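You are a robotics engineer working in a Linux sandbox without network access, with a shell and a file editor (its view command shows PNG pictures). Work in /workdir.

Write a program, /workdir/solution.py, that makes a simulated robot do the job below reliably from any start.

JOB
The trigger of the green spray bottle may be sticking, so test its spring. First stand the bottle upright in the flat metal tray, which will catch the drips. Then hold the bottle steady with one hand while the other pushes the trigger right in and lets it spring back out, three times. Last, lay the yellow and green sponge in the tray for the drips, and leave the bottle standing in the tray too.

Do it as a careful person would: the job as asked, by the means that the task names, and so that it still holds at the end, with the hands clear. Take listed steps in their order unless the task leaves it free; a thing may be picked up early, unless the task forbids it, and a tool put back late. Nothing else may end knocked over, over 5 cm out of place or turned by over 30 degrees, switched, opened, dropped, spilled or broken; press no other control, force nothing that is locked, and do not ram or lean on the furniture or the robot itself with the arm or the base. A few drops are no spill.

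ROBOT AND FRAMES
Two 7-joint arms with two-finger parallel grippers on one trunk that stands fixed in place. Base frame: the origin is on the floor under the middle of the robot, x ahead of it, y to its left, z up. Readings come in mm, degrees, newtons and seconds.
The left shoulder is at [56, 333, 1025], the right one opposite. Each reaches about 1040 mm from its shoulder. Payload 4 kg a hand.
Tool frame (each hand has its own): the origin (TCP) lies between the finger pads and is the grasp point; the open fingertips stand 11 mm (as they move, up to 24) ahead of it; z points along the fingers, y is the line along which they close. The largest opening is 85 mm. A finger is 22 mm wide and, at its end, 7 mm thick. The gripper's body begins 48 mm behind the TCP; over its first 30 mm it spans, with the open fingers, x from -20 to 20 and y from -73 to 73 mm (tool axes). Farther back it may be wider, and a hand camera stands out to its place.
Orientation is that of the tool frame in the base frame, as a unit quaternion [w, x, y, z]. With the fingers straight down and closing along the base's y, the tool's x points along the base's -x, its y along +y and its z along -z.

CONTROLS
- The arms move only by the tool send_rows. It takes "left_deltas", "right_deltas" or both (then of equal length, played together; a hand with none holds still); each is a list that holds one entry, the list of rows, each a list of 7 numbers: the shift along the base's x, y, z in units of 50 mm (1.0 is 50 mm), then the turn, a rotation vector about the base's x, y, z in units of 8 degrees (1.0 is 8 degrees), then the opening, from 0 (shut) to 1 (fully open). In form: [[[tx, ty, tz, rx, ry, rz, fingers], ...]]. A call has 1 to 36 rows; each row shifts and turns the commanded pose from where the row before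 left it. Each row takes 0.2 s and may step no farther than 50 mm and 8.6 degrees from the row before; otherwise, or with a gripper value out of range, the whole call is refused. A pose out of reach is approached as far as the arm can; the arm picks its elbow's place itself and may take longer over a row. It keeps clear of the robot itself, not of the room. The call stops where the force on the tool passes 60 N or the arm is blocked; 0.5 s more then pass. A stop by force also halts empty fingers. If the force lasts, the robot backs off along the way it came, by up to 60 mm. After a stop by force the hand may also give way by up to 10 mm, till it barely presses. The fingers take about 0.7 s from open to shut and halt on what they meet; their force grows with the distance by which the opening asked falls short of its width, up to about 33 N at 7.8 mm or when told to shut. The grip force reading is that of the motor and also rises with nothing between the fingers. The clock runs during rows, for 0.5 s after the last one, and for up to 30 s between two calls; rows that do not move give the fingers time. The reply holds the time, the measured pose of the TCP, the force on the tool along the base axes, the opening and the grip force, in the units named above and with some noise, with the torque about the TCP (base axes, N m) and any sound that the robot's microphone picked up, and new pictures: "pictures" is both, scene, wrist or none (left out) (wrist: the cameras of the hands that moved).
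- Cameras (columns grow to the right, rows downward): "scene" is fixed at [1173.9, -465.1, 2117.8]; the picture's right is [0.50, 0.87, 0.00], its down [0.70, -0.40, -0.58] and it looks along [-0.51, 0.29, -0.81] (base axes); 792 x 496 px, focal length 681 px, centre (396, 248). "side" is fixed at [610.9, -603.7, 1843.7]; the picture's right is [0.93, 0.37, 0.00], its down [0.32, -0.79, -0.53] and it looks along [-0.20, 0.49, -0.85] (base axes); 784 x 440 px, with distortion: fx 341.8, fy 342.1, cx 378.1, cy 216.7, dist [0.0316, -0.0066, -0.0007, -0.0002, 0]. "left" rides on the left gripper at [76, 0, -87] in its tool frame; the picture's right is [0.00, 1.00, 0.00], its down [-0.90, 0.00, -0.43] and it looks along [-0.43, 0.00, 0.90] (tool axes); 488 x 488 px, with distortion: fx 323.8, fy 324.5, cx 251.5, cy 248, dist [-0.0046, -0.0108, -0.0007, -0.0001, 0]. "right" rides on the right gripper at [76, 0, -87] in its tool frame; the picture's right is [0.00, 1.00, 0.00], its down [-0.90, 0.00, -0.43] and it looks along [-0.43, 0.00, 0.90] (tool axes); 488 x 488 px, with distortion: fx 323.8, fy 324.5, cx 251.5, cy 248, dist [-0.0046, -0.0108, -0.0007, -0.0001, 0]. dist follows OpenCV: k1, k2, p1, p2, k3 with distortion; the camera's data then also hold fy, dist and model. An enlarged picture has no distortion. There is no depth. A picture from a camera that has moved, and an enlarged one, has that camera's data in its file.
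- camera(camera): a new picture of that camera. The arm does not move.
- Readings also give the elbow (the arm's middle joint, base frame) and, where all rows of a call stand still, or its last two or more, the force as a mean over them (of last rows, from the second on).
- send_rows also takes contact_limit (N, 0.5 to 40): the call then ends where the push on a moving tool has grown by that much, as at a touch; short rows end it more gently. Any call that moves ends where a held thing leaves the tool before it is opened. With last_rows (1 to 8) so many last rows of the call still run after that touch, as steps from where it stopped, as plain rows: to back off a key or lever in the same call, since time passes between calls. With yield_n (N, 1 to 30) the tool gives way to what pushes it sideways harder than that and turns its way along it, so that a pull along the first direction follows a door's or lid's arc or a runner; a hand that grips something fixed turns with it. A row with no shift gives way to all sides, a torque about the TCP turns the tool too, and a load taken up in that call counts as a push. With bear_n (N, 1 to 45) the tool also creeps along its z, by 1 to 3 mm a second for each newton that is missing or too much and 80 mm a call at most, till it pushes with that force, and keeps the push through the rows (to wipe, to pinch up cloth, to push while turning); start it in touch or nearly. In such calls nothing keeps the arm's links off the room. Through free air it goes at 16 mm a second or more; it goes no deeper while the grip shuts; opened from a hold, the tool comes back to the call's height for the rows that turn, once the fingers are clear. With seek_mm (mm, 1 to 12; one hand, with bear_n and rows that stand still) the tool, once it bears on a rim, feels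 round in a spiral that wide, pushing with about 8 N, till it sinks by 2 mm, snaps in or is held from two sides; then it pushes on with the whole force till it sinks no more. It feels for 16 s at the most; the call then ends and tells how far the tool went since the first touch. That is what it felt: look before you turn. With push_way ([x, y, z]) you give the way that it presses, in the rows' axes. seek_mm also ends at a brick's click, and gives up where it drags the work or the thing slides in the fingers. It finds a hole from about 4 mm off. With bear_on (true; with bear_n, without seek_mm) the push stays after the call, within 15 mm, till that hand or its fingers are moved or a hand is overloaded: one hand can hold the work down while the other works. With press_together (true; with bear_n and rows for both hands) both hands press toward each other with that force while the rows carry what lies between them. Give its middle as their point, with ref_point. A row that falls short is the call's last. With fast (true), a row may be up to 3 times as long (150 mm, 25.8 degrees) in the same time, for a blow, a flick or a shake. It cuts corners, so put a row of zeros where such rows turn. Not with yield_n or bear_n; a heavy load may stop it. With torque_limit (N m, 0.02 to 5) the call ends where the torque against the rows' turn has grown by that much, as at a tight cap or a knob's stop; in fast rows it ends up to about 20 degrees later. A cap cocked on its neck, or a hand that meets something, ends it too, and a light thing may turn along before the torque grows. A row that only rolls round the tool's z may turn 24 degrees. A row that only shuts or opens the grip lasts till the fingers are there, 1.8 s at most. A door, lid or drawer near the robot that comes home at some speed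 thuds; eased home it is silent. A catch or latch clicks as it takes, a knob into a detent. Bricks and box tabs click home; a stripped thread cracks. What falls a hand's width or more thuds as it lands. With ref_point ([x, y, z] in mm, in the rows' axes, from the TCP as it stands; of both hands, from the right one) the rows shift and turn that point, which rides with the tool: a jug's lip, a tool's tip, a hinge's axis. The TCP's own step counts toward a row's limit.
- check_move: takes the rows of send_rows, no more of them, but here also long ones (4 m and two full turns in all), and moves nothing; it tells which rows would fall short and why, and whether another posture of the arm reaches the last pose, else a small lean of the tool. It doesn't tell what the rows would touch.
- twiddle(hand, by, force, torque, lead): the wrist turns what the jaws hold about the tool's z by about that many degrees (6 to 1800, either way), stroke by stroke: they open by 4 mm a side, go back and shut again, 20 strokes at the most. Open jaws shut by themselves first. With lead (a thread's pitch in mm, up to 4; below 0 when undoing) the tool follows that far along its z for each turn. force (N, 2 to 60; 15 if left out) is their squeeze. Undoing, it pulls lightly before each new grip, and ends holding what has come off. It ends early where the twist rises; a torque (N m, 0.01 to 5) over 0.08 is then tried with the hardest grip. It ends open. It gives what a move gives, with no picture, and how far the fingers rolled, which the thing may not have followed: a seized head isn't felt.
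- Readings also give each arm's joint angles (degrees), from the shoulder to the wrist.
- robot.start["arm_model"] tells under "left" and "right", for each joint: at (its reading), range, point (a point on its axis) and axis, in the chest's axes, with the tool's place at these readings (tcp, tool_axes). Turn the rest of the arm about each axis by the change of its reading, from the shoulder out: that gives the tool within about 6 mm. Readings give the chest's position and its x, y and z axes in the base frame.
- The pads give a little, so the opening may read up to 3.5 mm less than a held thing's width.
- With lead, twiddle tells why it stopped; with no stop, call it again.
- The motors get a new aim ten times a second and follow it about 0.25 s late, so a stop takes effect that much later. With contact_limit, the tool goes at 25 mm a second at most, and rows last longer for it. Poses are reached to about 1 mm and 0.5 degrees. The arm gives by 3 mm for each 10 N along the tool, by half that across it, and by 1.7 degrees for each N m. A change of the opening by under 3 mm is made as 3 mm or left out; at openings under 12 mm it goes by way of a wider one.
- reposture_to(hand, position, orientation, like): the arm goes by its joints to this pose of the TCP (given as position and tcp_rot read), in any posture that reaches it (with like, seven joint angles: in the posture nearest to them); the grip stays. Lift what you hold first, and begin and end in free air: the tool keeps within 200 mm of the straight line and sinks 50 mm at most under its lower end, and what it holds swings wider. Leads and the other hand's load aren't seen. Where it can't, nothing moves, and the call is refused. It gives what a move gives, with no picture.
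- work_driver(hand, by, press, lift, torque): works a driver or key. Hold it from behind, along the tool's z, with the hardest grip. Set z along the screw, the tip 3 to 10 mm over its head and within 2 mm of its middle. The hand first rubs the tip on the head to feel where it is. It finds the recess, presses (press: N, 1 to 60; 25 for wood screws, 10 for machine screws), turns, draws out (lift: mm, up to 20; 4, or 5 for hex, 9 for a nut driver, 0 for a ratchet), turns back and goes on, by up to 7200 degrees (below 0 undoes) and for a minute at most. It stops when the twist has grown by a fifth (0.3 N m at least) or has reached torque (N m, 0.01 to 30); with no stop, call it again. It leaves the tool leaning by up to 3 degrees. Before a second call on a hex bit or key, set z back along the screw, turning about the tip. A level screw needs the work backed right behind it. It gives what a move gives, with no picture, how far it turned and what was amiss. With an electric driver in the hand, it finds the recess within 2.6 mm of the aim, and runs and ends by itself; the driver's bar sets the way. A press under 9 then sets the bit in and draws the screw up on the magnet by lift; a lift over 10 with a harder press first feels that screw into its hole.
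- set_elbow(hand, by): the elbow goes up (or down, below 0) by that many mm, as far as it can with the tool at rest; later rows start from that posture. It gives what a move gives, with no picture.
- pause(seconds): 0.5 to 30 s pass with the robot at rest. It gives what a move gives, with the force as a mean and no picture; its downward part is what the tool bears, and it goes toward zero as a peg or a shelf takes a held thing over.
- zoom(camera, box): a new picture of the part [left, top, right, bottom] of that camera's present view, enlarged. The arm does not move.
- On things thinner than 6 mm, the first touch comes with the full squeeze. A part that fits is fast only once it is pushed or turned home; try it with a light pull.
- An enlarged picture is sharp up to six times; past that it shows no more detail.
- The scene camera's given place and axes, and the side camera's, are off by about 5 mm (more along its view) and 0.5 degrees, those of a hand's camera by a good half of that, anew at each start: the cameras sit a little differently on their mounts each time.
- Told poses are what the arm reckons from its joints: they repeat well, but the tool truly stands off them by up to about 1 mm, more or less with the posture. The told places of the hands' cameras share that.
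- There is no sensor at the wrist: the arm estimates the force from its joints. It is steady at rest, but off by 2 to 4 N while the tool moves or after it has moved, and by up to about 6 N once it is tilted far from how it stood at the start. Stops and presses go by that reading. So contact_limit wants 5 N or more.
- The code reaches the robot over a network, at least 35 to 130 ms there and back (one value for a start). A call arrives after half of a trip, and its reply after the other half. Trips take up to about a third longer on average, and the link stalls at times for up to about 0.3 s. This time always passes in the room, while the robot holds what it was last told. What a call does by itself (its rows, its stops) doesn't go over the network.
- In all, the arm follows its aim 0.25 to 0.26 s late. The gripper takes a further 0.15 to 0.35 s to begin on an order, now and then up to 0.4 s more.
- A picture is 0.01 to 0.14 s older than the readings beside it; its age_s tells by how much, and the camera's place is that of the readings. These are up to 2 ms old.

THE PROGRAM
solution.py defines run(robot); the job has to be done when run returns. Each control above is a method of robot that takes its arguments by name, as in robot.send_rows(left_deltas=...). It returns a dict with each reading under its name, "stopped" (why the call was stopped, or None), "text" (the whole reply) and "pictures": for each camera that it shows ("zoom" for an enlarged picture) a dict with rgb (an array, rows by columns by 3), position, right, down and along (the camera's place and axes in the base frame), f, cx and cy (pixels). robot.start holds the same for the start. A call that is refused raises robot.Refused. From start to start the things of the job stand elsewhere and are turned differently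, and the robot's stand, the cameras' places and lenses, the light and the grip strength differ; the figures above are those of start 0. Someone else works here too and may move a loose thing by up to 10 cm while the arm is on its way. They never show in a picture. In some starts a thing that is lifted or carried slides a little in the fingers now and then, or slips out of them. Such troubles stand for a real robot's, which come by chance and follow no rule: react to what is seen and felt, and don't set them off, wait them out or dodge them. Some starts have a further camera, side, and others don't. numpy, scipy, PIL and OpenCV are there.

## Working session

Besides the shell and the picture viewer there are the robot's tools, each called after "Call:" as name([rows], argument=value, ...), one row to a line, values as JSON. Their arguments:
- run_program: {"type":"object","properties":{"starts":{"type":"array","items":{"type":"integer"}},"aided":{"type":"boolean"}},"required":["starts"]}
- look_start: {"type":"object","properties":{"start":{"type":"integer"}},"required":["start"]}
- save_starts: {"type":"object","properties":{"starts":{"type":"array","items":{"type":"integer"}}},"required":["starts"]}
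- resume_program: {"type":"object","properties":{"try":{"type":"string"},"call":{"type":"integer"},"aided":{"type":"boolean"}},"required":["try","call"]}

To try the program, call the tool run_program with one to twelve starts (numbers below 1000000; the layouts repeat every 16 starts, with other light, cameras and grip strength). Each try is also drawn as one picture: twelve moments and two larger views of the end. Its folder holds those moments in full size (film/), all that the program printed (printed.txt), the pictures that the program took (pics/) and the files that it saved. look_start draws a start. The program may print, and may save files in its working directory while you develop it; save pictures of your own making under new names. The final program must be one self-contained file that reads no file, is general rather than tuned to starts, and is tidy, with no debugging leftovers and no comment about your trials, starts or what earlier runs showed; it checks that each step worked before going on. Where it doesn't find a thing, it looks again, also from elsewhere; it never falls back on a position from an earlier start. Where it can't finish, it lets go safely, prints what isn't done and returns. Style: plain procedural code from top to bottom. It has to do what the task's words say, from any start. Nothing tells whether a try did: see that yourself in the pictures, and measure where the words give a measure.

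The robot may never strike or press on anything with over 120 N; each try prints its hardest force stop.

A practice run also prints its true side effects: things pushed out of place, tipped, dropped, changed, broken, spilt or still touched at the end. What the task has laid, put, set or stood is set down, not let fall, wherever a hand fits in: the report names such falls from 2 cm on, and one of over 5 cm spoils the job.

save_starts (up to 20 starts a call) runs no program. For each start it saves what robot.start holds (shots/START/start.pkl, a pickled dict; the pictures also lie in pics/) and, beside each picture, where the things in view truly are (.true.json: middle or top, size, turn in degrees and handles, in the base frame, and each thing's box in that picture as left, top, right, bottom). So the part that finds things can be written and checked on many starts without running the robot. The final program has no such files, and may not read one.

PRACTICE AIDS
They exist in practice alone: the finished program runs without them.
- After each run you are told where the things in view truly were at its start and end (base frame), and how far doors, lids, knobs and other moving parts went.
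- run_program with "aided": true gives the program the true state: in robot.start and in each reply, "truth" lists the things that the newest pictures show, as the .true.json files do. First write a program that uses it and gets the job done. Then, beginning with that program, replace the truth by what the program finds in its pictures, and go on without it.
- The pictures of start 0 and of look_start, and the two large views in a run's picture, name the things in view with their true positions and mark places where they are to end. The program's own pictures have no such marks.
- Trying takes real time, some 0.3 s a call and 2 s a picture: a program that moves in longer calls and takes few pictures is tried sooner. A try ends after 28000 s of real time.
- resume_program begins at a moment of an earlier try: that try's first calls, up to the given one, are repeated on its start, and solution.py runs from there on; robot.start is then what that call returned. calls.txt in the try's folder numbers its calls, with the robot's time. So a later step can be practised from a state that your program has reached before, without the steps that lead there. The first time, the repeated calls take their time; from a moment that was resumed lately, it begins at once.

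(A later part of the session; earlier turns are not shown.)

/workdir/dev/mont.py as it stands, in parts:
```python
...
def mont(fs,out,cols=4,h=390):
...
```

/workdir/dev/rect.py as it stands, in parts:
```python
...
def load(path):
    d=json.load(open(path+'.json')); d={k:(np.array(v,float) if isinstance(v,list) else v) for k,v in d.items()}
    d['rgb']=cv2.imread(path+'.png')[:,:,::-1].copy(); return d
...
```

View /workdir/tmp/a.png

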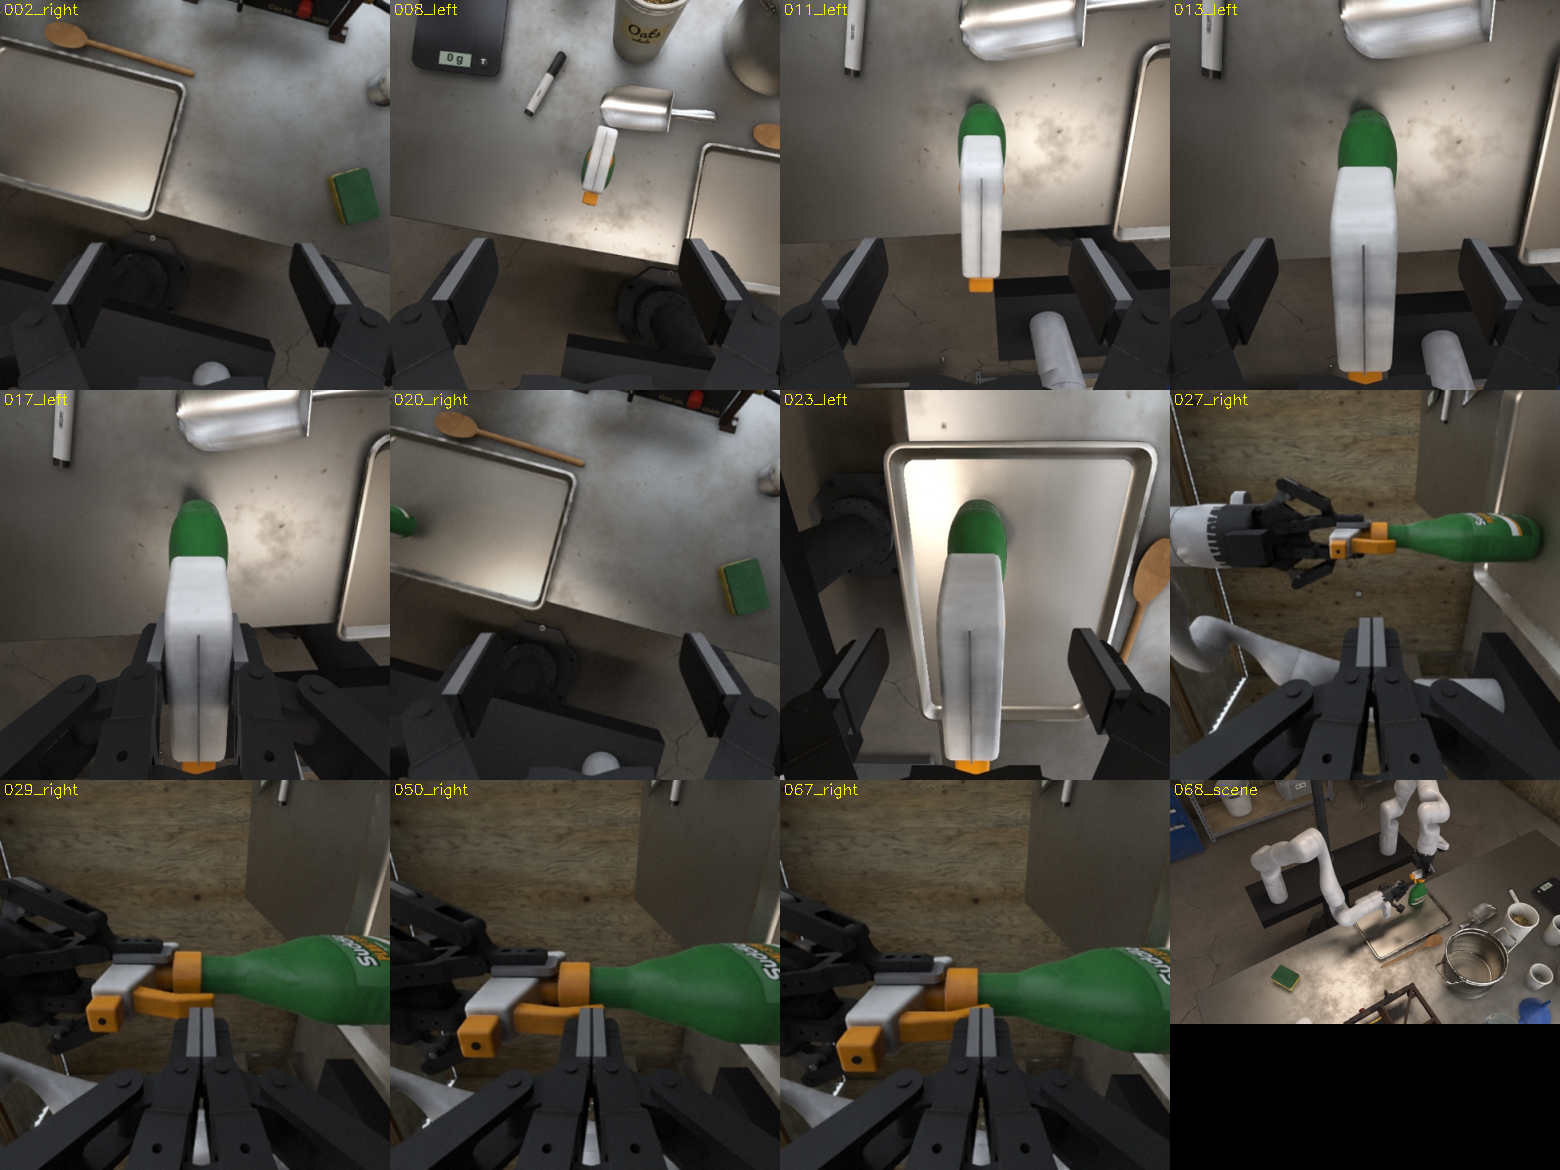

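Call:
save_starts(starts=[16,17,18,19,20,21,22,23,24,25,26,27,28,29,30,31,32,33,34,35])

```text
shots/16: start.pkl, pics/000_scene.true.json, pics/000_right.true.json, pics/000_left.true.json, pics/000_side.true.json
shots/17: start.pkl, pics/000_scene.true.json, pics/000_right.true.json, pics/000_left.true.json, pics/000_side.true.json
shots/18: start.pkl, pics/000_scene.true.json, pics/000_right.true.json, pics/000_left.true.json, pics/000_side.true.json
shots/19: start.pkl, pics/000_scene.true.json, pics/000_right.true.json, pics/000_left.true.json, pics/000_side.true.json
shots/20: start.pkl, pics/000_scene.true.json, pics/000_right.true.json, pics/000_left.true.json, pics/000_side.true.json
shots/21: start.pkl, pics/000_scene.true.json, pics/000_right.true.json, pics/000_left.true.json, pics/000_side.true.json
shots/22: start.pkl, pics/000_scene.true.json, pics/000_right.true.json, pics/000_left.true.json, pics/000_side.true.json
shots/23: start.pkl, pics/000_scene.true.json, pics/000_right.true.json, pics/000_left.true.json, pics/000_side.true.json
shots/24: start.pkl, pics/000_scene.true.json, pics/000_right.true.json, pics/000_left.true.json, pics/000_side.true.json
shots/25: start.pkl, pics/000_scene.true.json, pics/000_right.true.json, pics/000_left.true.json, pics/000_side.true.json
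shots/26: start.pkl, pics/000_scene.true.json, pics/000_right.true.json, pics/000_left.true.json, pics/000_side.true.json
shots/27: start.pkl, pics/000_scene.true.json, pics/000_right.true.json, pics/000_left.true.json, pics/000_side.true.json
shots/28: start.pkl, pics/000_scene.true.json, pics/000_right.true.json, pics/000_left.true.json, pics/000_side.true.json
shots/29: start.pkl, pics/000_scene.true.json, pics/000_right.true.json, pics/000_left.true.json, pics/000_side.true.json
shots/30: start.pkl, pics/000_scene.true.json, pics/000_right.true.json, pics/000_left.true.json, pics/000_side.true.json
shots/31: start.pkl, pics/000_scene.true.json, pics/000_right.true.json, pics/000_left.true.json, pics/000_side.true.json
shots/32: start.pkl, pics/000_scene.true.json, pics/000_right.true.json, pics/000_left.true.json, pics/000_side.true.json
shots/33: start.pkl, pics/000_scene.true.json, pics/000_right.true.json, pics/000_left.true.json, pics/000_side.true.json
shots/34: start.pkl, pics/000_scene.true.json, pics/000_right.true.json, pics/000_left.true.json, pics/000_side.true.json
shots/35: start.pkl, pics/000_scene.true.json, pics/000_right.true.json, pics/000_left.true.json, pics/000_side.true.json
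```

Call:
save_starts(starts=[36,37,38,39,40,41,42,43,44,45,46,47,48,49,50,51,52,53,54,55])

```text
shots/36: start.pkl, pics/000_scene.true.json, pics/000_right.true.json, pics/000_left.true.json, pics/000_side.true.json
shots/37: start.pkl, pics/000_scene.true.json, pics/000_right.true.json, pics/000_left.true.json, pics/000_side.true.json
shots/38: start.pkl, pics/000_scene.true.json, pics/000_right.true.json, pics/000_left.true.json, pics/000_side.true.json
shots/39: start.pkl, pics/000_scene.true.json, pics/000_right.true.json, pics/000_left.true.json, pics/000_side.true.json
shots/40: start.pkl, pics/000_scene.true.json, pics/000_right.true.json, pics/000_left.true.json, pics/000_side.true.json
shots/41: start.pkl, pics/000_scene.true.json, pics/000_right.true.json, pics/000_left.true.json, pics/000_side.true.json
shots/42: start.pkl, pics/000_scene.true.json, pics/000_right.true.json, pics/000_left.true.json, pics/000_side.true.json
shots/43: start.pkl, pics/000_scene.true.json, pics/000_right.true.json, pics/000_left.true.json, pics/000_side.true.json
shots/44: start.pkl, pics/000_scene.true.json, pics/000_right.true.json, pics/000_left.true.json, pics/000_side.true.json
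shots/45: start.pkl, pics/000_scene.true.json, pics/000_right.true.json, pics/000_left.true.json, pics/000_side.true.json
shots/46: start.pkl, pics/000_scene.true.json, pics/000_right.true.json, pics/000_left.true.json, pics/000_side.true.json
shots/47: start.pkl, pics/000_scene.true.json, pics/000_right.true.json, pics/000_left.true.json, pics/000_side.true.json
shots/48: start.pkl, pics/000_scene.true.json, pics/000_right.true.json, pics/000_left.true.json, pics/000_side.true.json
shots/49: start.pkl, pics/000_scene.true.json, pics/000_right.true.json, pics/000_left.true.json, pics/000_side.true.json
shots/50: start.pkl, pics/000_scene.true.json, pics/000_right.true.json, pics/000_left.true.json, pics/000_side.true.json
shots/51: start.pkl, pics/000_scene.true.json, pics/000_right.true.json, pics/000_left.true.json, pics/000_side.true.json
shots/52: start.pkl, pics/000_scene.true.json, pics/000_right.true.json, pics/000_left.true.json, pics/000_side.true.json
shots/53: start.pkl, pics/000_scene.true.json, pics/000_right.true.json, pics/000_left.true.json, pics/000_side.true.json
shots/54: start.pkl, pics/000_scene.true.json, pics/000_right.true.json, pics/000_left.true.json, pics/000_side.true.json
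shots/55: start.pkl, pics/000_scene.true.json, pics/000_right.true.json, pics/000_left.true.json, pics/000_side.true.json
```

```bash
cd /workdir; python3 - <<'EOF'
import json,pickle,cv2,numpy as np
crops=[]
for s in range(56):
    d=pickle.load(open(f'shots/{s}/start.pkl','rb'))
    t={x['name']:x for x in json.load(open(f'shots/{s}/pics/000_scene.true.json'))['things']}
    if s>=16 and s%16 in (0,2,13): print(s,list(d['pictures']),t['small spray bottle']['centre'],t['small spray bottle']['yaw'],t['drying tray']['centre'],t['sponge']['centre'],np.round(d['pictures']['scene']['position']),d['left_position'])
    im=d['pictures']['scene']['rgb'][:,:,::-1]
    row=[]
    for n in ('small spray bottle','sponge'):
        if n not in t: print('missing',s,n); row.append(np.zeros((96,96,3),np.uint8)); continue
        l,tp,r,b=t[n]['box']; cx,cy=(l+r)/2,(tp+b)/2; h=max(r-l,b-tp)*0.6
        row.append(cv2.resize(cv2.getRectSubPix(np.ascontiguousarray(im),(int(2*h),int(2*h)),(cx,cy)),(96,96)))
    crops.append(np.hstack(row))
cv2.imwrite('tmp/a.png',np.vstack([np.hstack(crops[i:i+8]) for i in range(0,56,8)]))
EOF
```

```text
16 ['scene', 'right', 'left', 'side'] [579.0, 465.0, 972.0] -4.0 [544.0, 80.0, 869.0] [556.0, -467.0, 876.0] [ 439.  978. 1583.] [258.1, 618.3, 1193.1]
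18 ['scene', 'right', 'left', 'side'] [670.0, 284.0, 972.0] -139.0 [630.0, -7.0, 869.0] [707.0, -583.0, 876.0] [1166. -380. 1890.] [318.0, 566.8, 1195.8]
29 ['scene', 'right', 'left', 'side'] [643.0, 424.0, 972.0] -170.0 [584.0, 56.0, 869.0] [800.0, -346.0, 876.0] [ 969. -452. 1829.] [269.6, 609.5, 1171.5]
32 ['scene', 'right', 'left', 'side'] [579.0, 465.0, 972.0] -4.0 [544.0, 80.0, 869.0] [556.0, -467.0, 876.0] [ 852. -614. 1799.] [256.1, 618.5, 1172.1]
34 ['scene', 'right', 'left', 'side'] [670.0, 283.0, 972.0] -139.0 [630.0, -7.0, 869.0] [707.0, -583.0, 876.0] [1351. -440. 1674.] [313.1, 566.7, 1101.7]
45 ['scene', 'right', 'left', 'side'] [643.0, 424.0, 972.0] -170.0 [584.0, 56.0, 869.0] [800.0, -346.0, 876.0] [ 735. -589. 1812.] [264.8, 613.5, 1191.1]
48 ['scene', 'right', 'left', 'side'] [579.0, 465.0, 972.0] -4.0 [544.0, 80.0, 869.0] [556.0, -467.0, 876.0] [ 667. -629. 1855.] [252.6, 618.1, 1170.9]
50 ['scene', 'right', 'left', 'side'] [670.0, 283.0, 972.0] -139.0 [630.0, -7.0, 869.0] [707.0, -583.0, 876.0] [1335. -234. 1789.] [318.0, 566.1, 1160.2]
```

View /workdir/tmp/a.png

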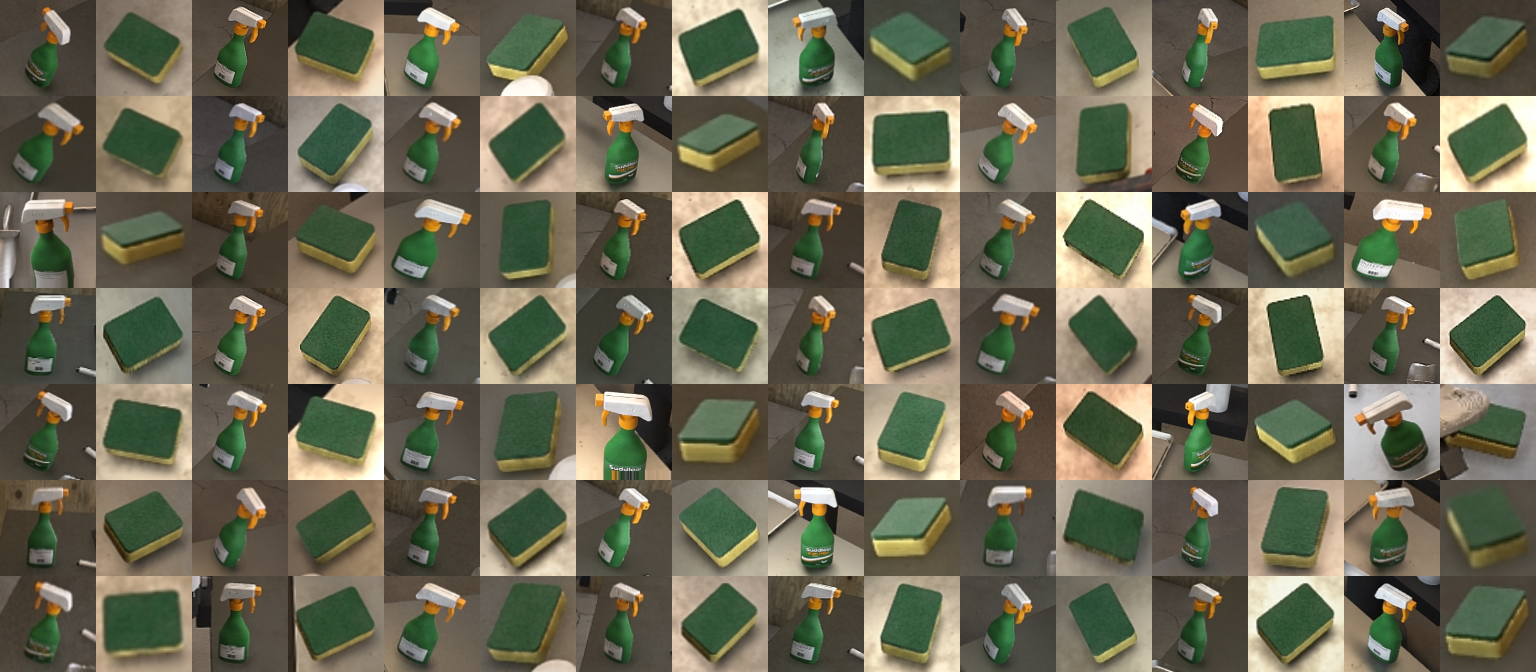

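```bash
cd /workdir; python3 - <<'EOF'
import cv2,numpy as np
ims=[cv2.resize(cv2.imread(f'shots/{s}/pics/000_{c}.png'),(528,330)) for s,c in ((16,'scene'),(35,'scene'),(39,'scene'),(16,'side'),(35,'side'),(39,'side'))]
cv2.imwrite('tmp/a.png',np.vstack([np.hstack(ims[:3]),np.hstack(ims[3:])]))
EOF
cat > dev/stats.py <<'EOF'
import sys; sys.path.insert(0,'/workdir/dev')
from rect import *
np.set_printoptions(precision=2,suppress=True,linewidth=170)
rows=[]
for s in range(56):
    d=pickle.load(open(f'/workdir/shots/{s}/start.pkl','rb'))
    for cam,pic in d['pictures'].items():
        t={x['name']:x for x in json.load(open(f'/workdir/shots/{s}/pics/000_{cam}.true.json'))['things']}
        rgb=cv2.GaussianBlur(pic['rgb'].astype(np.float32),(0,0),0.8)+4
        grey=np.median((rgb/rgb[...,1:2]).reshape(-1,3),0)
        R,G,B=rgb.transpose(2,0,1)
        g=G/np.maximum(R,B); o=(R-B)/R
        out=[s,cam,grey[0],grey[2],np.percentile(g,90)]
        for n in ('small spray bottle','sponge'):
            if n in t:
                l,tp,r,b=t[n]['box']; sl=np.s_[max(tp,0):b,max(l,0):r]
                m=g[sl]>1.12
                out+=[np.percentile(g[sl][m],25),np.median(g[sl][m]),np.median(G[sl][m])] if m.sum()>100 else [np.nan]*3
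            else: out+=[np.nan]*3
        rows.append(out)
for cam in ('scene','side','left','right'):
    a=np.array([r[2:] for r in rows if r[1]==cam],float)
    print(cam,len(a)); print(np.nanpercentile(a,[0,10,50,90,100],axis=0))
EOF
python3 dev/stats.py 2>/dev/null
```

```text
(no output)
```

View /workdir/tmp/a.png

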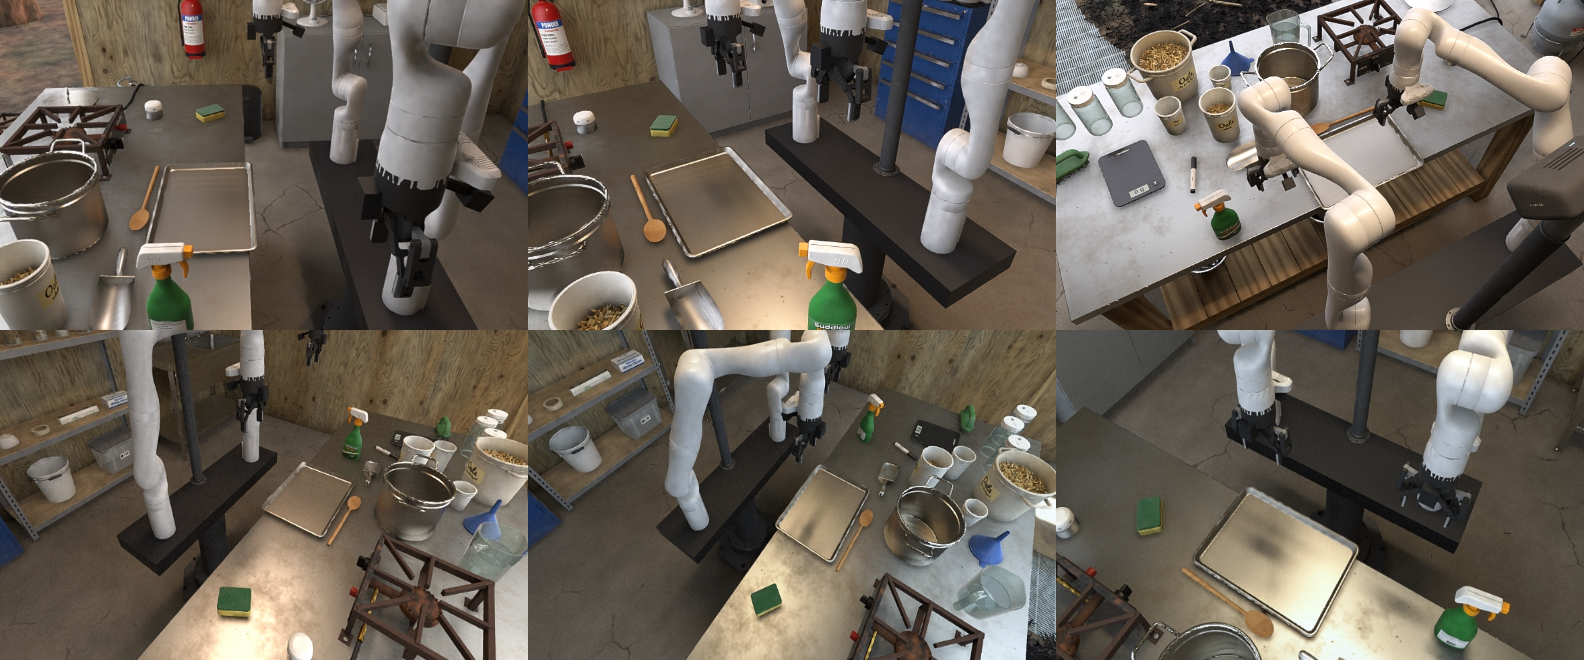

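```bash
cd /workdir; python3 dev/stats.py 2>&1 | tail -5; cat shots/1/pics/000_left.true.json | head -c 600
```

```text
Traceback (most recent call last):
  File "/workdir/dev/stats.py", line 16, in <module>
    l,tp,r,b=t[n]['box']; sl=np.s_[max(tp,0):b,max(l,0):r]
             ~~~~^^^^^^^
KeyError: 'box'
{"time_s": 0.0, "things": [{"name": "small spray bottle", "centre": [499.0, 332.0, 972.0], "size": [99.0, 52.0, 225.0], "yaw": 167.0, "tilt": 0, "foot_top_z": [860.0, 1085.0], "box": [-6, 276, 98, 428]}, {"name": "drying tray", "centre": [542.0, -20.0, 869.0], "size": [390.0, 270.0, 18.0], "yaw": -90.0, "tilt": 0, "foot_top_z": [860.0, 878.0], "box": [-5, 358, 2, 376]}, {"name": "small spray bottle trigger", "centre": [529.0, 325.0, 1040.0], "handles": [[536.0, 323.0, 1035.0]], "moves": "turns", "axis": [0.23, 0.97, 0.0], "pivot": [525.0, 326.0, 1063.0], "now": -0.0, "shut_open": [0.0, 20.0], 
```

```bash
cd /workdir; sed -i "s/if n in t:/if n in t and 'box' in t[n]:/" dev/stats.py; python3 dev/stats.py 2>&1 | grep -v Warn | tail -28
```

```text
  return fnb._ureduce(a,
scene 56
[[  0.98   0.82   0.91   1.33   1.5   60.24   1.17   1.19  77.1 ]
 [  1.05   0.86   0.96   1.37   1.65  75.7    1.25   1.28  81.29]
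 [  1.1    0.89   0.98   1.52   1.75  84.2    1.41   1.46  89.26]
 [  1.14   0.92   0.99   1.64   1.87 105.94   1.46   1.52 112.91]
 [  1.24   0.98   1.03   1.78   1.93 126.7    1.48   1.53 143.32]]
side 56
[[  0.99   0.82   0.94   1.27   1.45  65.58   1.16   1.18  75.96]
 [  1.04   0.85   0.96   1.33   1.62  72.12   1.25   1.28  80.86]
 [  1.09   0.89   0.98   1.45   1.73  86.15   1.37   1.42  92.28]
 [  1.14   0.93   1.     1.6    1.83 114.6    1.44   1.51 120.14]
 [  1.19   0.96   1.02   1.68   1.91 132.16   1.47   1.55 133.13]]
left 56
[[ 1.01  0.83  0.95  1.17  1.23 39.58   nan   nan   nan]
 [ 1.04  0.86  0.97  1.38  1.6  48.51   nan   nan   nan]
 [ 1.09  0.89  0.99  1.55  1.79 57.55   nan   nan   nan]
 [ 1.16  0.94  1.    1.66  1.88 65.18   nan   nan   nan]
 [ 1.2   0.96  1.01  1.73  1.96 71.58   nan   nan   nan]]
right 56
[[  0.99   0.84   0.94    nan    nan    nan   1.17   1.19  73.63]
 [  1.03   0.88   0.98    nan    nan    nan   1.23   1.26  79.85]
 [  1.08   0.92   0.99    nan    nan    nan   1.3    1.33  96.92]
 [  1.12   0.95   1.      nan    nan    nan   1.34   1.38 107.5 ]
 [  1.21   0.98   1.01    nan    nan    nan   1.42   1.46 118.8 ]]
```

```bash
cd /workdir; cat > dev/vision.py <<'EOF'
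import math

import cv2
import numpy as np
from scipy.optimize import minimize
from scipy.spatial.transform import Rotation

BENCH = 860.0
GREEN, ORANGE, YELLOW, WHITE = 1, 2, 3, 4
TRAY_HALF = np.array([195.0, 135.0])
TRAY_RIM = 18.0
PIVOT = np.array([35.5, 0.0, 203.0])


def turn(axis, degrees):
    c, s = math.cos(math.radians(degrees)), math.sin(math.radians(degrees))
    if axis == "x":
        return np.array([[1, 0, 0], [0, c, -s], [0, s, c]])
    if axis == "y":
        return np.array([[c, 0, s], [0, 1, 0], [-s, 0, c]])
    return np.array([[c, -s, 0], [s, c, 0], [0, 0, 1]])


def rings(*sections):
    angles = np.linspace(0, 2 * np.pi, 20, endpoint=False)
    return np.array([[a * np.cos(t), b * np.sin(t), h] for h, a, b in sections for t in angles])


def slab(half_width, *outline):
    return np.array([[u, v, h] for u, h in outline for v in (-half_width, half_width)], float)


BOTTLE = [
    (GREEN, False, rings((0, 38, 23), (6, 41, 26), (78, 41, 26), (92, 38, 24.5), (108, 30, 21))),
    (GREEN, False, rings((108, 30, 21), (140, 13.5, 13.5))),
    (GREEN, False, rings((140, 13.5, 13.5), (165, 13.5, 13.5))),
    (ORANGE, False, rings((165, 16.5, 16.5), (182, 16.5, 16.5))),
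    (ORANGE, False, rings((182, 11, 11), (196, 11, 11))),
    (ORANGE, True, slab(6, (41, 202), (46.5, 178), (39.5, 179), (33, 200))),
    (ORANGE, True, slab(6, (46.5, 178), (44.5, 158), (40, 158), (39.5, 179))),
    (WHITE, False, slab(12, (43, 224), (43, 205.5), (11, 196), (11, 223.5))),
    (WHITE, False, slab(12, (11, 196), (-17, 196), (-24, 222), (11, 223.5))),
    (WHITE, False, slab(12, (-17, 196), (-35, 184), (-39, 189), (-31, 214), (-24, 222))),
    (ORANGE, False, slab(7.5, (43, 209.5), (57.5, 209.5), (57.5, 223), (43, 223))),
]


def pad(low, high):
    outline = [(45, 25), (43.5, 28.5), (40, 30)]
    return np.array([[x * i, y * j, h] for x, y in outline for i in (-1, 1) for j in (-1, 1) for h in (low, high)], float)


SPONGE = [(YELLOW, False, pad(-16, 9)), (GREEN, False, pad(9, 16))]


def ramp(x, low, high):
    return np.clip((x - low) / (high - low), 0, 1)


def make_view(picture):
    lens = np.array([[picture["f"], 0, picture["cx"] - 0.5], [0, picture.get("fy", picture["f"]), picture["cy"] - 0.5], [0, 0, 1]])
    rgb = picture["rgb"]
    if "dist" in picture:
        rgb = cv2.undistort(rgb, lens, np.array(picture["dist"], float))
    rgb = cv2.GaussianBlur(rgb.astype(np.float32), (0, 0), 0.7) + 4
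    cast = np.median((rgb / rgb[..., 1:2])[::4, ::4].reshape(-1, 3), axis=0)
    r, g, b = np.moveaxis(rgb / np.clip(cast, [0.95, 1, 0.85], [1.2, 1, 1]).astype(np.float32), 2, 0)
    return {
        "eye": np.array(picture["position"], float),
        "matrix": lens @ np.array([picture["right"], picture["down"], picture["along"]]),
        "grey": np.log(rgb.mean(axis=2) + 15),
        "rgb": rgb,
        GREEN: ramp(g / r, 1.15, 1.35) * ramp(g / b, 1.0, 1.1) * ramp(g, 14, 22),
        ORANGE: ramp(r / b, 2.1, 2.9) * ramp(r / g, 1.1, 1.25) * ramp(g / b, 1.4, 1.8) * ramp(r, 25, 40),
        YELLOW: ramp(g / b, 1.3, 1.6) * ramp(g / r, 0.75, 0.85) * ramp(r / g, 0.75, 0.85),
    }


def project(view, points):
    q = (points - view["eye"]) @ view["matrix"].T
    return q[..., :2] / np.maximum(q[..., 2:], 1.0)


def onto_level(view, pixel, z):
    ray = np.linalg.solve(view["matrix"], [pixel[0], pixel[1], 1.0])
    return view["eye"] + ray * (z - view["eye"][2]) / min(ray[2], -1e-3)


def axes_of(pose):
    return turn("z", pose[3]) @ turn("y", pose[4]) @ turn("x", pose[5])


def placed(shape, pose):
    axes, swing = axes_of(pose), turn("y", pose[6])
    return [(colour, ((points - PIVOT) @ swing.T + PIVOT if hinged else points) @ axes.T + pose[:3]) for colour, hinged, points in shape]


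def draw(view, shape, pose, corner, size):
    canvas = np.zeros(size, np.uint8)
    parts = sorted(placed(shape, pose), key=lambda part: -np.linalg.norm(part[1].mean(axis=0) - view["eye"]))
    for colour, points in parts:
        pixels = np.clip(project(view, points) - corner, -4000, 4000)
        cv2.fillConvexPoly(canvas, cv2.convexHull((pixels * 16).astype(np.int32)), colour, shift=4)
    return canvas
EOF
cat > dev/ov.py <<'EOF'
import sys; sys.path.insert(0,'/workdir/dev')
from rect import load
from vision import *
import json
def true_bottle(t):
    a=t['yaw']+180; p=np.array(t['centre'])-8.5*turn('z',a)[:,0]; return np.array([p[0],p[1],t['foot_top_z'][0],a,0,0,0])
def overlay(view,shape,pose,im=None):
    if im is None: im=np.clip(view['rgb'][:,:,::-1]*1.3,0,255).astype(np.uint8).copy()
    c=draw(view,shape,pose,np.zeros(2),im.shape[:2])
    for k,col in ((1,(255,0,255)),(2,(255,255,0)),(3,(0,0,255)),(4,(0,0,255))):
        cs,_=cv2.findContours((c==k).astype(np.uint8),cv2.RETR_LIST,cv2.CHAIN_APPROX_NONE); cv2.drawContours(im,cs,-1,col,1)
    return im
def masks(view): return (np.dstack([view[YELLOW],view[GREEN],view[ORANGE]])*255).astype(np.uint8)
EOF
python3 - <<'EOF'
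import sys; sys.path.insert(0,'/workdir/dev')
from ov import *; from mont import mont
p0=np.array([586.8,464.4,860,175.6,0,0,0]); p1=np.array([504,180.5,864,-90.5,0,0,0]); p2=np.array([506,191,864,-90,0,0,20])
ims=[];ms=[]
for f,p in (('003_start0/pics/011_zoom',p0),('003_start0/pics/012_zoom',p0),('005_start0/pics/011_left',p0),('005_start0/pics/027_right',p1),('005_start0/pics/029_right',p1),('005_start0/pics/067_right',p2)):
    v=make_view(load('runs/'+f)); ims.append(overlay(v,BOTTLE,p)); ms.append(masks(v))
mont(ims,'tmp/a.png',3,488); mont(ms,'tmp/b.png',6,250)
EOF
```

```text
(no output)
```

View /workdir/tmp/a.png

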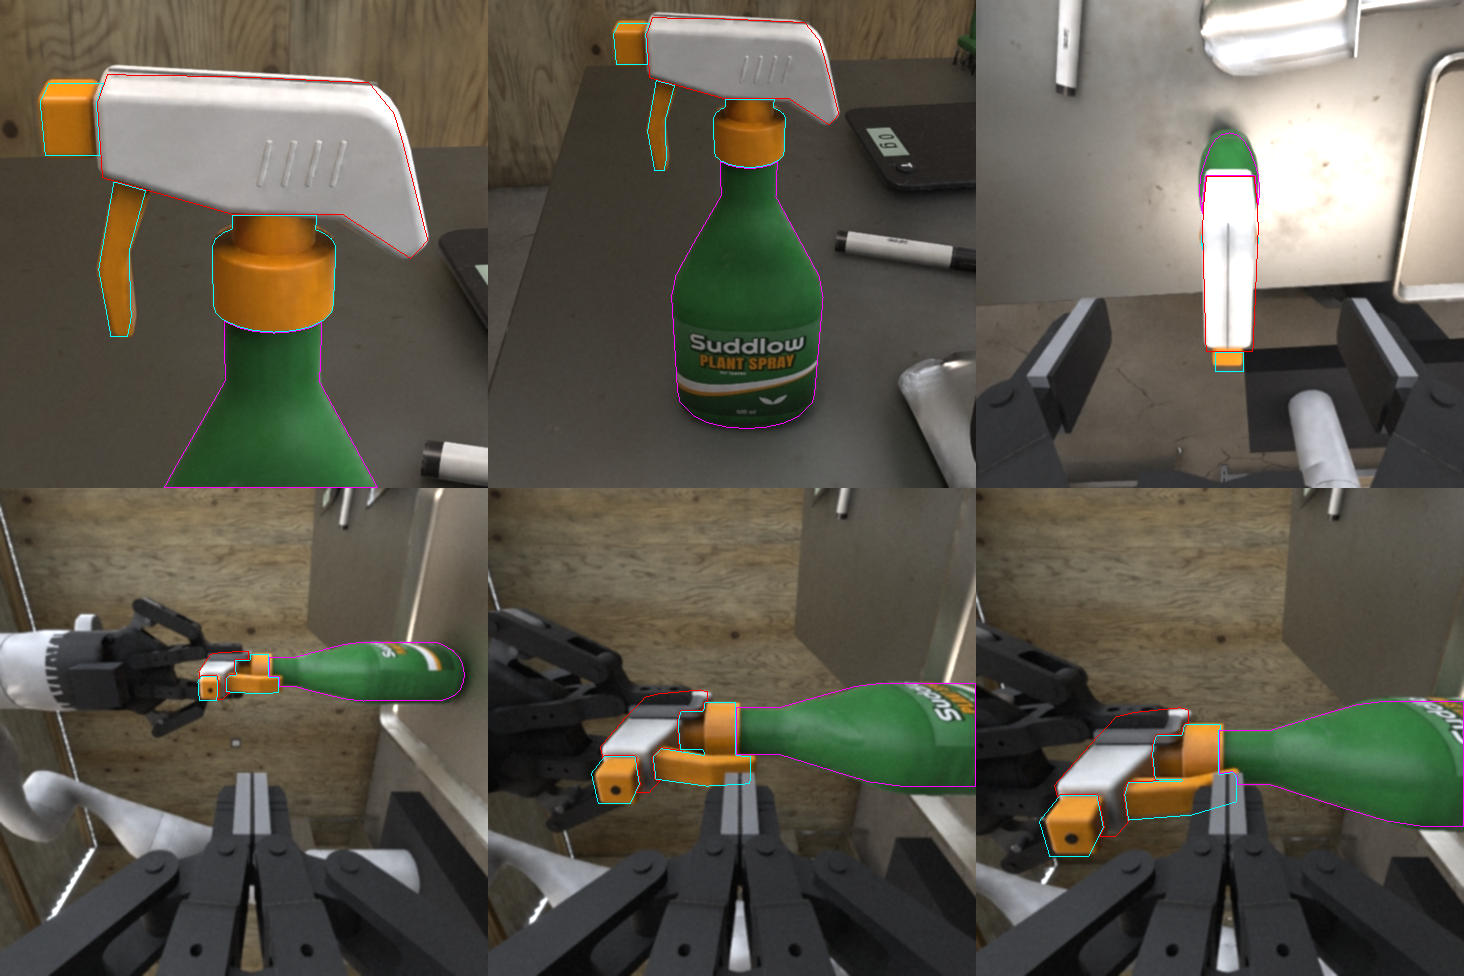

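View /workdir/tmp/b.png

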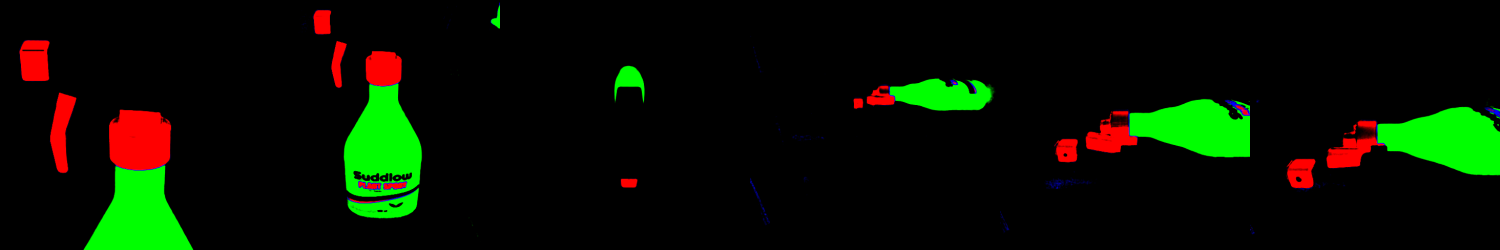

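```bash
cd /workdir; python3 - <<'EOF'
s=open('dev/vision.py').read()
s=s.replace("ramp(r / b, 2.1, 2.9) * ramp(r / g, 1.1, 1.25) * ramp(g / b, 1.4, 1.8) * ramp(r, 25, 40)","ramp(r / b, 1.75, 2.3) * ramp(r / g, 1.15, 1.3) * ramp(g / b, 1.25, 1.5) * ramp(r, 25, 40)")
s=s.replace("(43, 224), (43, 205.5), (11, 196), (11, 223.5)","(43, 225), (43, 205.5), (11, 196), (11, 224)").replace("(-24, 222), (11, 223.5)","(-24, 222), (11, 224)").replace("(-31, 214)","(-32, 215)")
s+='''

def fit(view, shape, pose, steps, rounds=200):
    """Vary the entries of the pose that have a step until the shape covers its colours; give pose and overlap."""
    pixels = project(view, np.vstack([points for _, points in placed(shape, pose)]))
    margin = 6 + 0.2 * np.ptp(pixels, axis=0).max()
    low = np.maximum(pixels.min(axis=0) - margin, 0).astype(int)
    high = np.minimum(pixels.max(axis=0) + margin, view["grey"].shape[::-1]).astype(int)
    if (high - low).min() < 8:
        return pose, 0.0
    masks = {c: view[c][low[1]:high[1], low[0]:high[0]] for c in {part[0] for part in shape} - {WHITE}}
    areas = {c: float(mask.sum()) + 10 for c, mask in masks.items()}
    weights = {c: math.sqrt(area) for c, area in areas.items()}
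    basis = np.diag(np.array(steps, float))[np.flatnonzero(steps)]

    def misfit(x):
        canvas = draw(view, shape, pose + x @ basis, low, (high[1] - low[1], high[0] - low[0]))
        total = 0.0
        for c, mask in masks.items():
            covered = mask[canvas == c]
            hit = float(covered.sum())
            total += weights[c] * hit / (areas[c] + 0.6 * (covered.size - hit))
        return -total / sum(weights.values())

    x = np.zeros(len(basis))
    for size in (1.0, -0.4) if rounds else ():
        simplex = x + np.vstack([np.zeros(len(x)), size * np.eye(len(x))])
        x = minimize(misfit, x, method="Nelder-Mead", options={"initial_simplex": simplex, "maxfev": rounds // 2, "xatol": 0.02, "fatol": 1e-3}).x
    return pose + x @ basis, -misfit(x)


def blobs(view, colours, height):
    """Places on the bench of the largest patches of these colours."""
    mask = cv2.morphologyEx((sum(view[c] for c in colours) > 0.5).astype(np.uint8), cv2.MORPH_CLOSE, np.ones((3, 3), np.uint8))
    count, _, stats, centres = cv2.connectedComponentsWithStats(mask)
    found = []
    for i in sorted(range(1, count), key=lambda i: -stats[i, cv2.CC_STAT_AREA]):
        point = onto_level(view, centres[i], BENCH + height)
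        area = stats[i, cv2.CC_STAT_AREA] * (np.linalg.norm(point - view["eye"]) / np.linalg.norm(view["matrix"][0] - view["matrix"][2] * (view["matrix"][0] @ view["matrix"][2]))) ** 2
        if area > 400 and 250 < point[0] < 1050 and abs(point[1]) < 900:
            found.append(centres[i])
    return found[:4]


def best_fit(view, shape, guesses):
    ranked = sorted((fit(view, shape, pose, [10, 10, 0, 0, 0, 0, 0], 30) for pose in guesses), key=lambda f: -f[1])
    fits = [fit(view, shape, pose, [5, 5, 0, 12, 0, 0, 0]) for pose, _ in ranked[:4]]
    return max(fits, key=lambda f: f[1], default=(None, 0.0))


def find_bottle(view):
    guesses = []
    for pixel in blobs(view, [GREEN], 50):
        x, y, _ = onto_level(view, pixel, BENCH + 70)
        guesses += [np.array([x, y, BENCH, yaw, 0, 0, 0]) for yaw in range(0, 360, 24)]
    return best_fit(view, BOTTLE, guesses)


def find_sponge(view):
    guesses = []
    for pixel in blobs(view, [GREEN], 30):
        x, y, _ = onto_level(view, pixel, BENCH + 32)
        guesses += [np.array([x, y, BENCH + 16, yaw, 0, 0, 0]) for yaw in range(0, 180, 30)]
    return best_fit(view, SPONGE, guesses)


def find_tray(views, centre=(600.0, 0.0), reach=420.0):
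    """Middle, yaw and support of the tray: the rectangle at rim height whose four sides lie on edges."""
    cell = 2.5
    half = np.round((TRAY_HALF - 3) / cell).astype(int)
    n = int(reach / cell) + half[0]
    ticks = np.arange(-n, n + 1, dtype=np.float32) * cell
    grid = np.stack([*np.meshgrid(ticks + centre[0], ticks + centre[1]), np.full((len(ticks),) * 2, BENCH + TRAY_RIM)], axis=-1)
    tops = []
    for view in views:
        pixels = project(view, grid).astype(np.float32)
        tops.append(cv2.remap(view["grey"], pixels[..., 0], pixels[..., 1], cv2.INTER_LINEAR, borderValue=np.nan))
    best = (None, 0.0, 0.0)
    for yaw in np.arange(0.0, 180.0, 2.0):
        spin = cv2.getRotationMatrix2D((n, n), yaw, 1.0)
        edges, seen = np.zeros((2, *grid.shape[:2]), np.float32), np.zeros(grid.shape[:2], np.float32)
        for top in tops:
            top = cv2.warpAffine(top, spin, top.shape, borderValue=np.nan)
            dx, dy = np.abs(cv2.Sobel(top, cv2.CV_32F, 1, 0)), np.abs(cv2.Sobel(top, cv2.CV_32F, 0, 1))
            inside = np.isfinite(dx + dy)
            edges += np.where(inside, [ramp(dx - 2 * dy, 0.1, 0.6), ramp(dy - 2 * dx, 0.1, 0.6)], 0)
            seen += inside
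        edges = (edges + 0.05) / (seen + 0.3)
        ends = cv2.blur(cv2.dilate(edges[0], np.ones((1, 2))), (3, 2 * half[1] - 16))
        sides = cv2.blur(cv2.dilate(edges[1], np.ones((2, 1))), (2 * half[0] - 16, 3))
        clutter = cv2.blur(edges[0] + edges[1], tuple(2 * half - 20))
        four = [np.roll(ends, half[0], 1), np.roll(ends, -half[0], 1), np.roll(sides, half[1], 0), np.roll(sides, -half[1], 0)]
        score = (np.abs(np.prod(four, axis=0)) ** 0.25 - clutter)[half[0]:-half[0], half[0]:-half[0]]
        _, value, _, at = cv2.minMaxLoc(score)
        if value > best[2]:
            best = (np.array(centre) + turn("z", yaw)[:2, :2] @ (np.array(at) + half[0] - n) * cell, yaw, value)
    return best
'''
open('dev/vision.py','w').write(s)
EOF
cat > dev/t1.py <<'EOF'
import sys,time,pickle; sys.path.insert(0,'/workdir/dev')
from ov import *
np.set_printoptions(precision=0,suppress=True,linewidth=170)
w=lambda a,m=360:(a+m/2)%m-m/2
for s in range(int(sys.argv[1]),int(sys.argv[2])):
    d=pickle.load(open(f'/workdir/shots/{s}/start.pkl','rb'))
    t={x['name']:x for c in ('side','scene') for x in json.load(open(f'/workdir/shots/{s}/pics/000_{c}.true.json'))['things']}
    out=f'{s}'
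    for cam in ('scene','side'):
        v=make_view(d['pictures'][cam]); t0=time.time()
        p,sc=find_bottle(v); tb=true_bottle(t['small spray bottle']); t1=time.time()
        out+=f' | B {np.linalg.norm(p[:2]-tb[:2]):.0f} {w(p[3]-tb[3]):.0f} {sc:.2f}' if p is not None else ' | B none'
        p,sc=find_sponge(v); t2=time.time()
        out+=f' S {np.linalg.norm(p[:2]-t["sponge"]["centre"][:2]):.0f} {sc:.2f}' if p is not None else ' S none'
        c,yaw,sc=find_tray([v]); t3=time.time()
        out+=f' T {np.linalg.norm(c-t["drying tray"]["centre"][:2]):.0f} {w(yaw-t["drying tray"]["yaw"],180):.0f} {sc:.2f}'
    print(out,f'[{t1-t0:.1f} {t2-t1:.1f} {t3-t2:.1f}]',flush=True)
EOF
export OMP_NUM_THREADS=1; (python3 dev/t1.py 0 28 > tmp/o1 2>&1 &  python3 dev/t1.py 28 56 > tmp/o2 2>&1; wait); cat tmp/o1 tmp/o2
```

```text
Traceback (most recent call last):
  File "/workdir/dev/t1.py", line 15, in <module>
    c,yaw,sc=find_tray([v]); t3=time.time()
             ~~~~~~~~~^^^^^
  File "/workdir/dev/vision.py", line 184, in find_tray
    spin = cv2.getRotationMatrix2D((n, n), yaw, 1.0)
TypeError: Can't parse 'center'. Sequence item with index 0 has a wrong type
Traceback (most recent call last):
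  File "/workdir/dev/t1.py", line 15, in <module>
    c,yaw,sc=find_tray([v]); t3=time.time()
             ~~~~~~~~~^^^^^
  File "/workdir/dev/vision.py", line 184, in find_tray
    spin = cv2.getRotationMatrix2D((n, n), yaw, 1.0)
TypeError: Can't parse 'center'. Sequence item with index 0 has a wrong type
```

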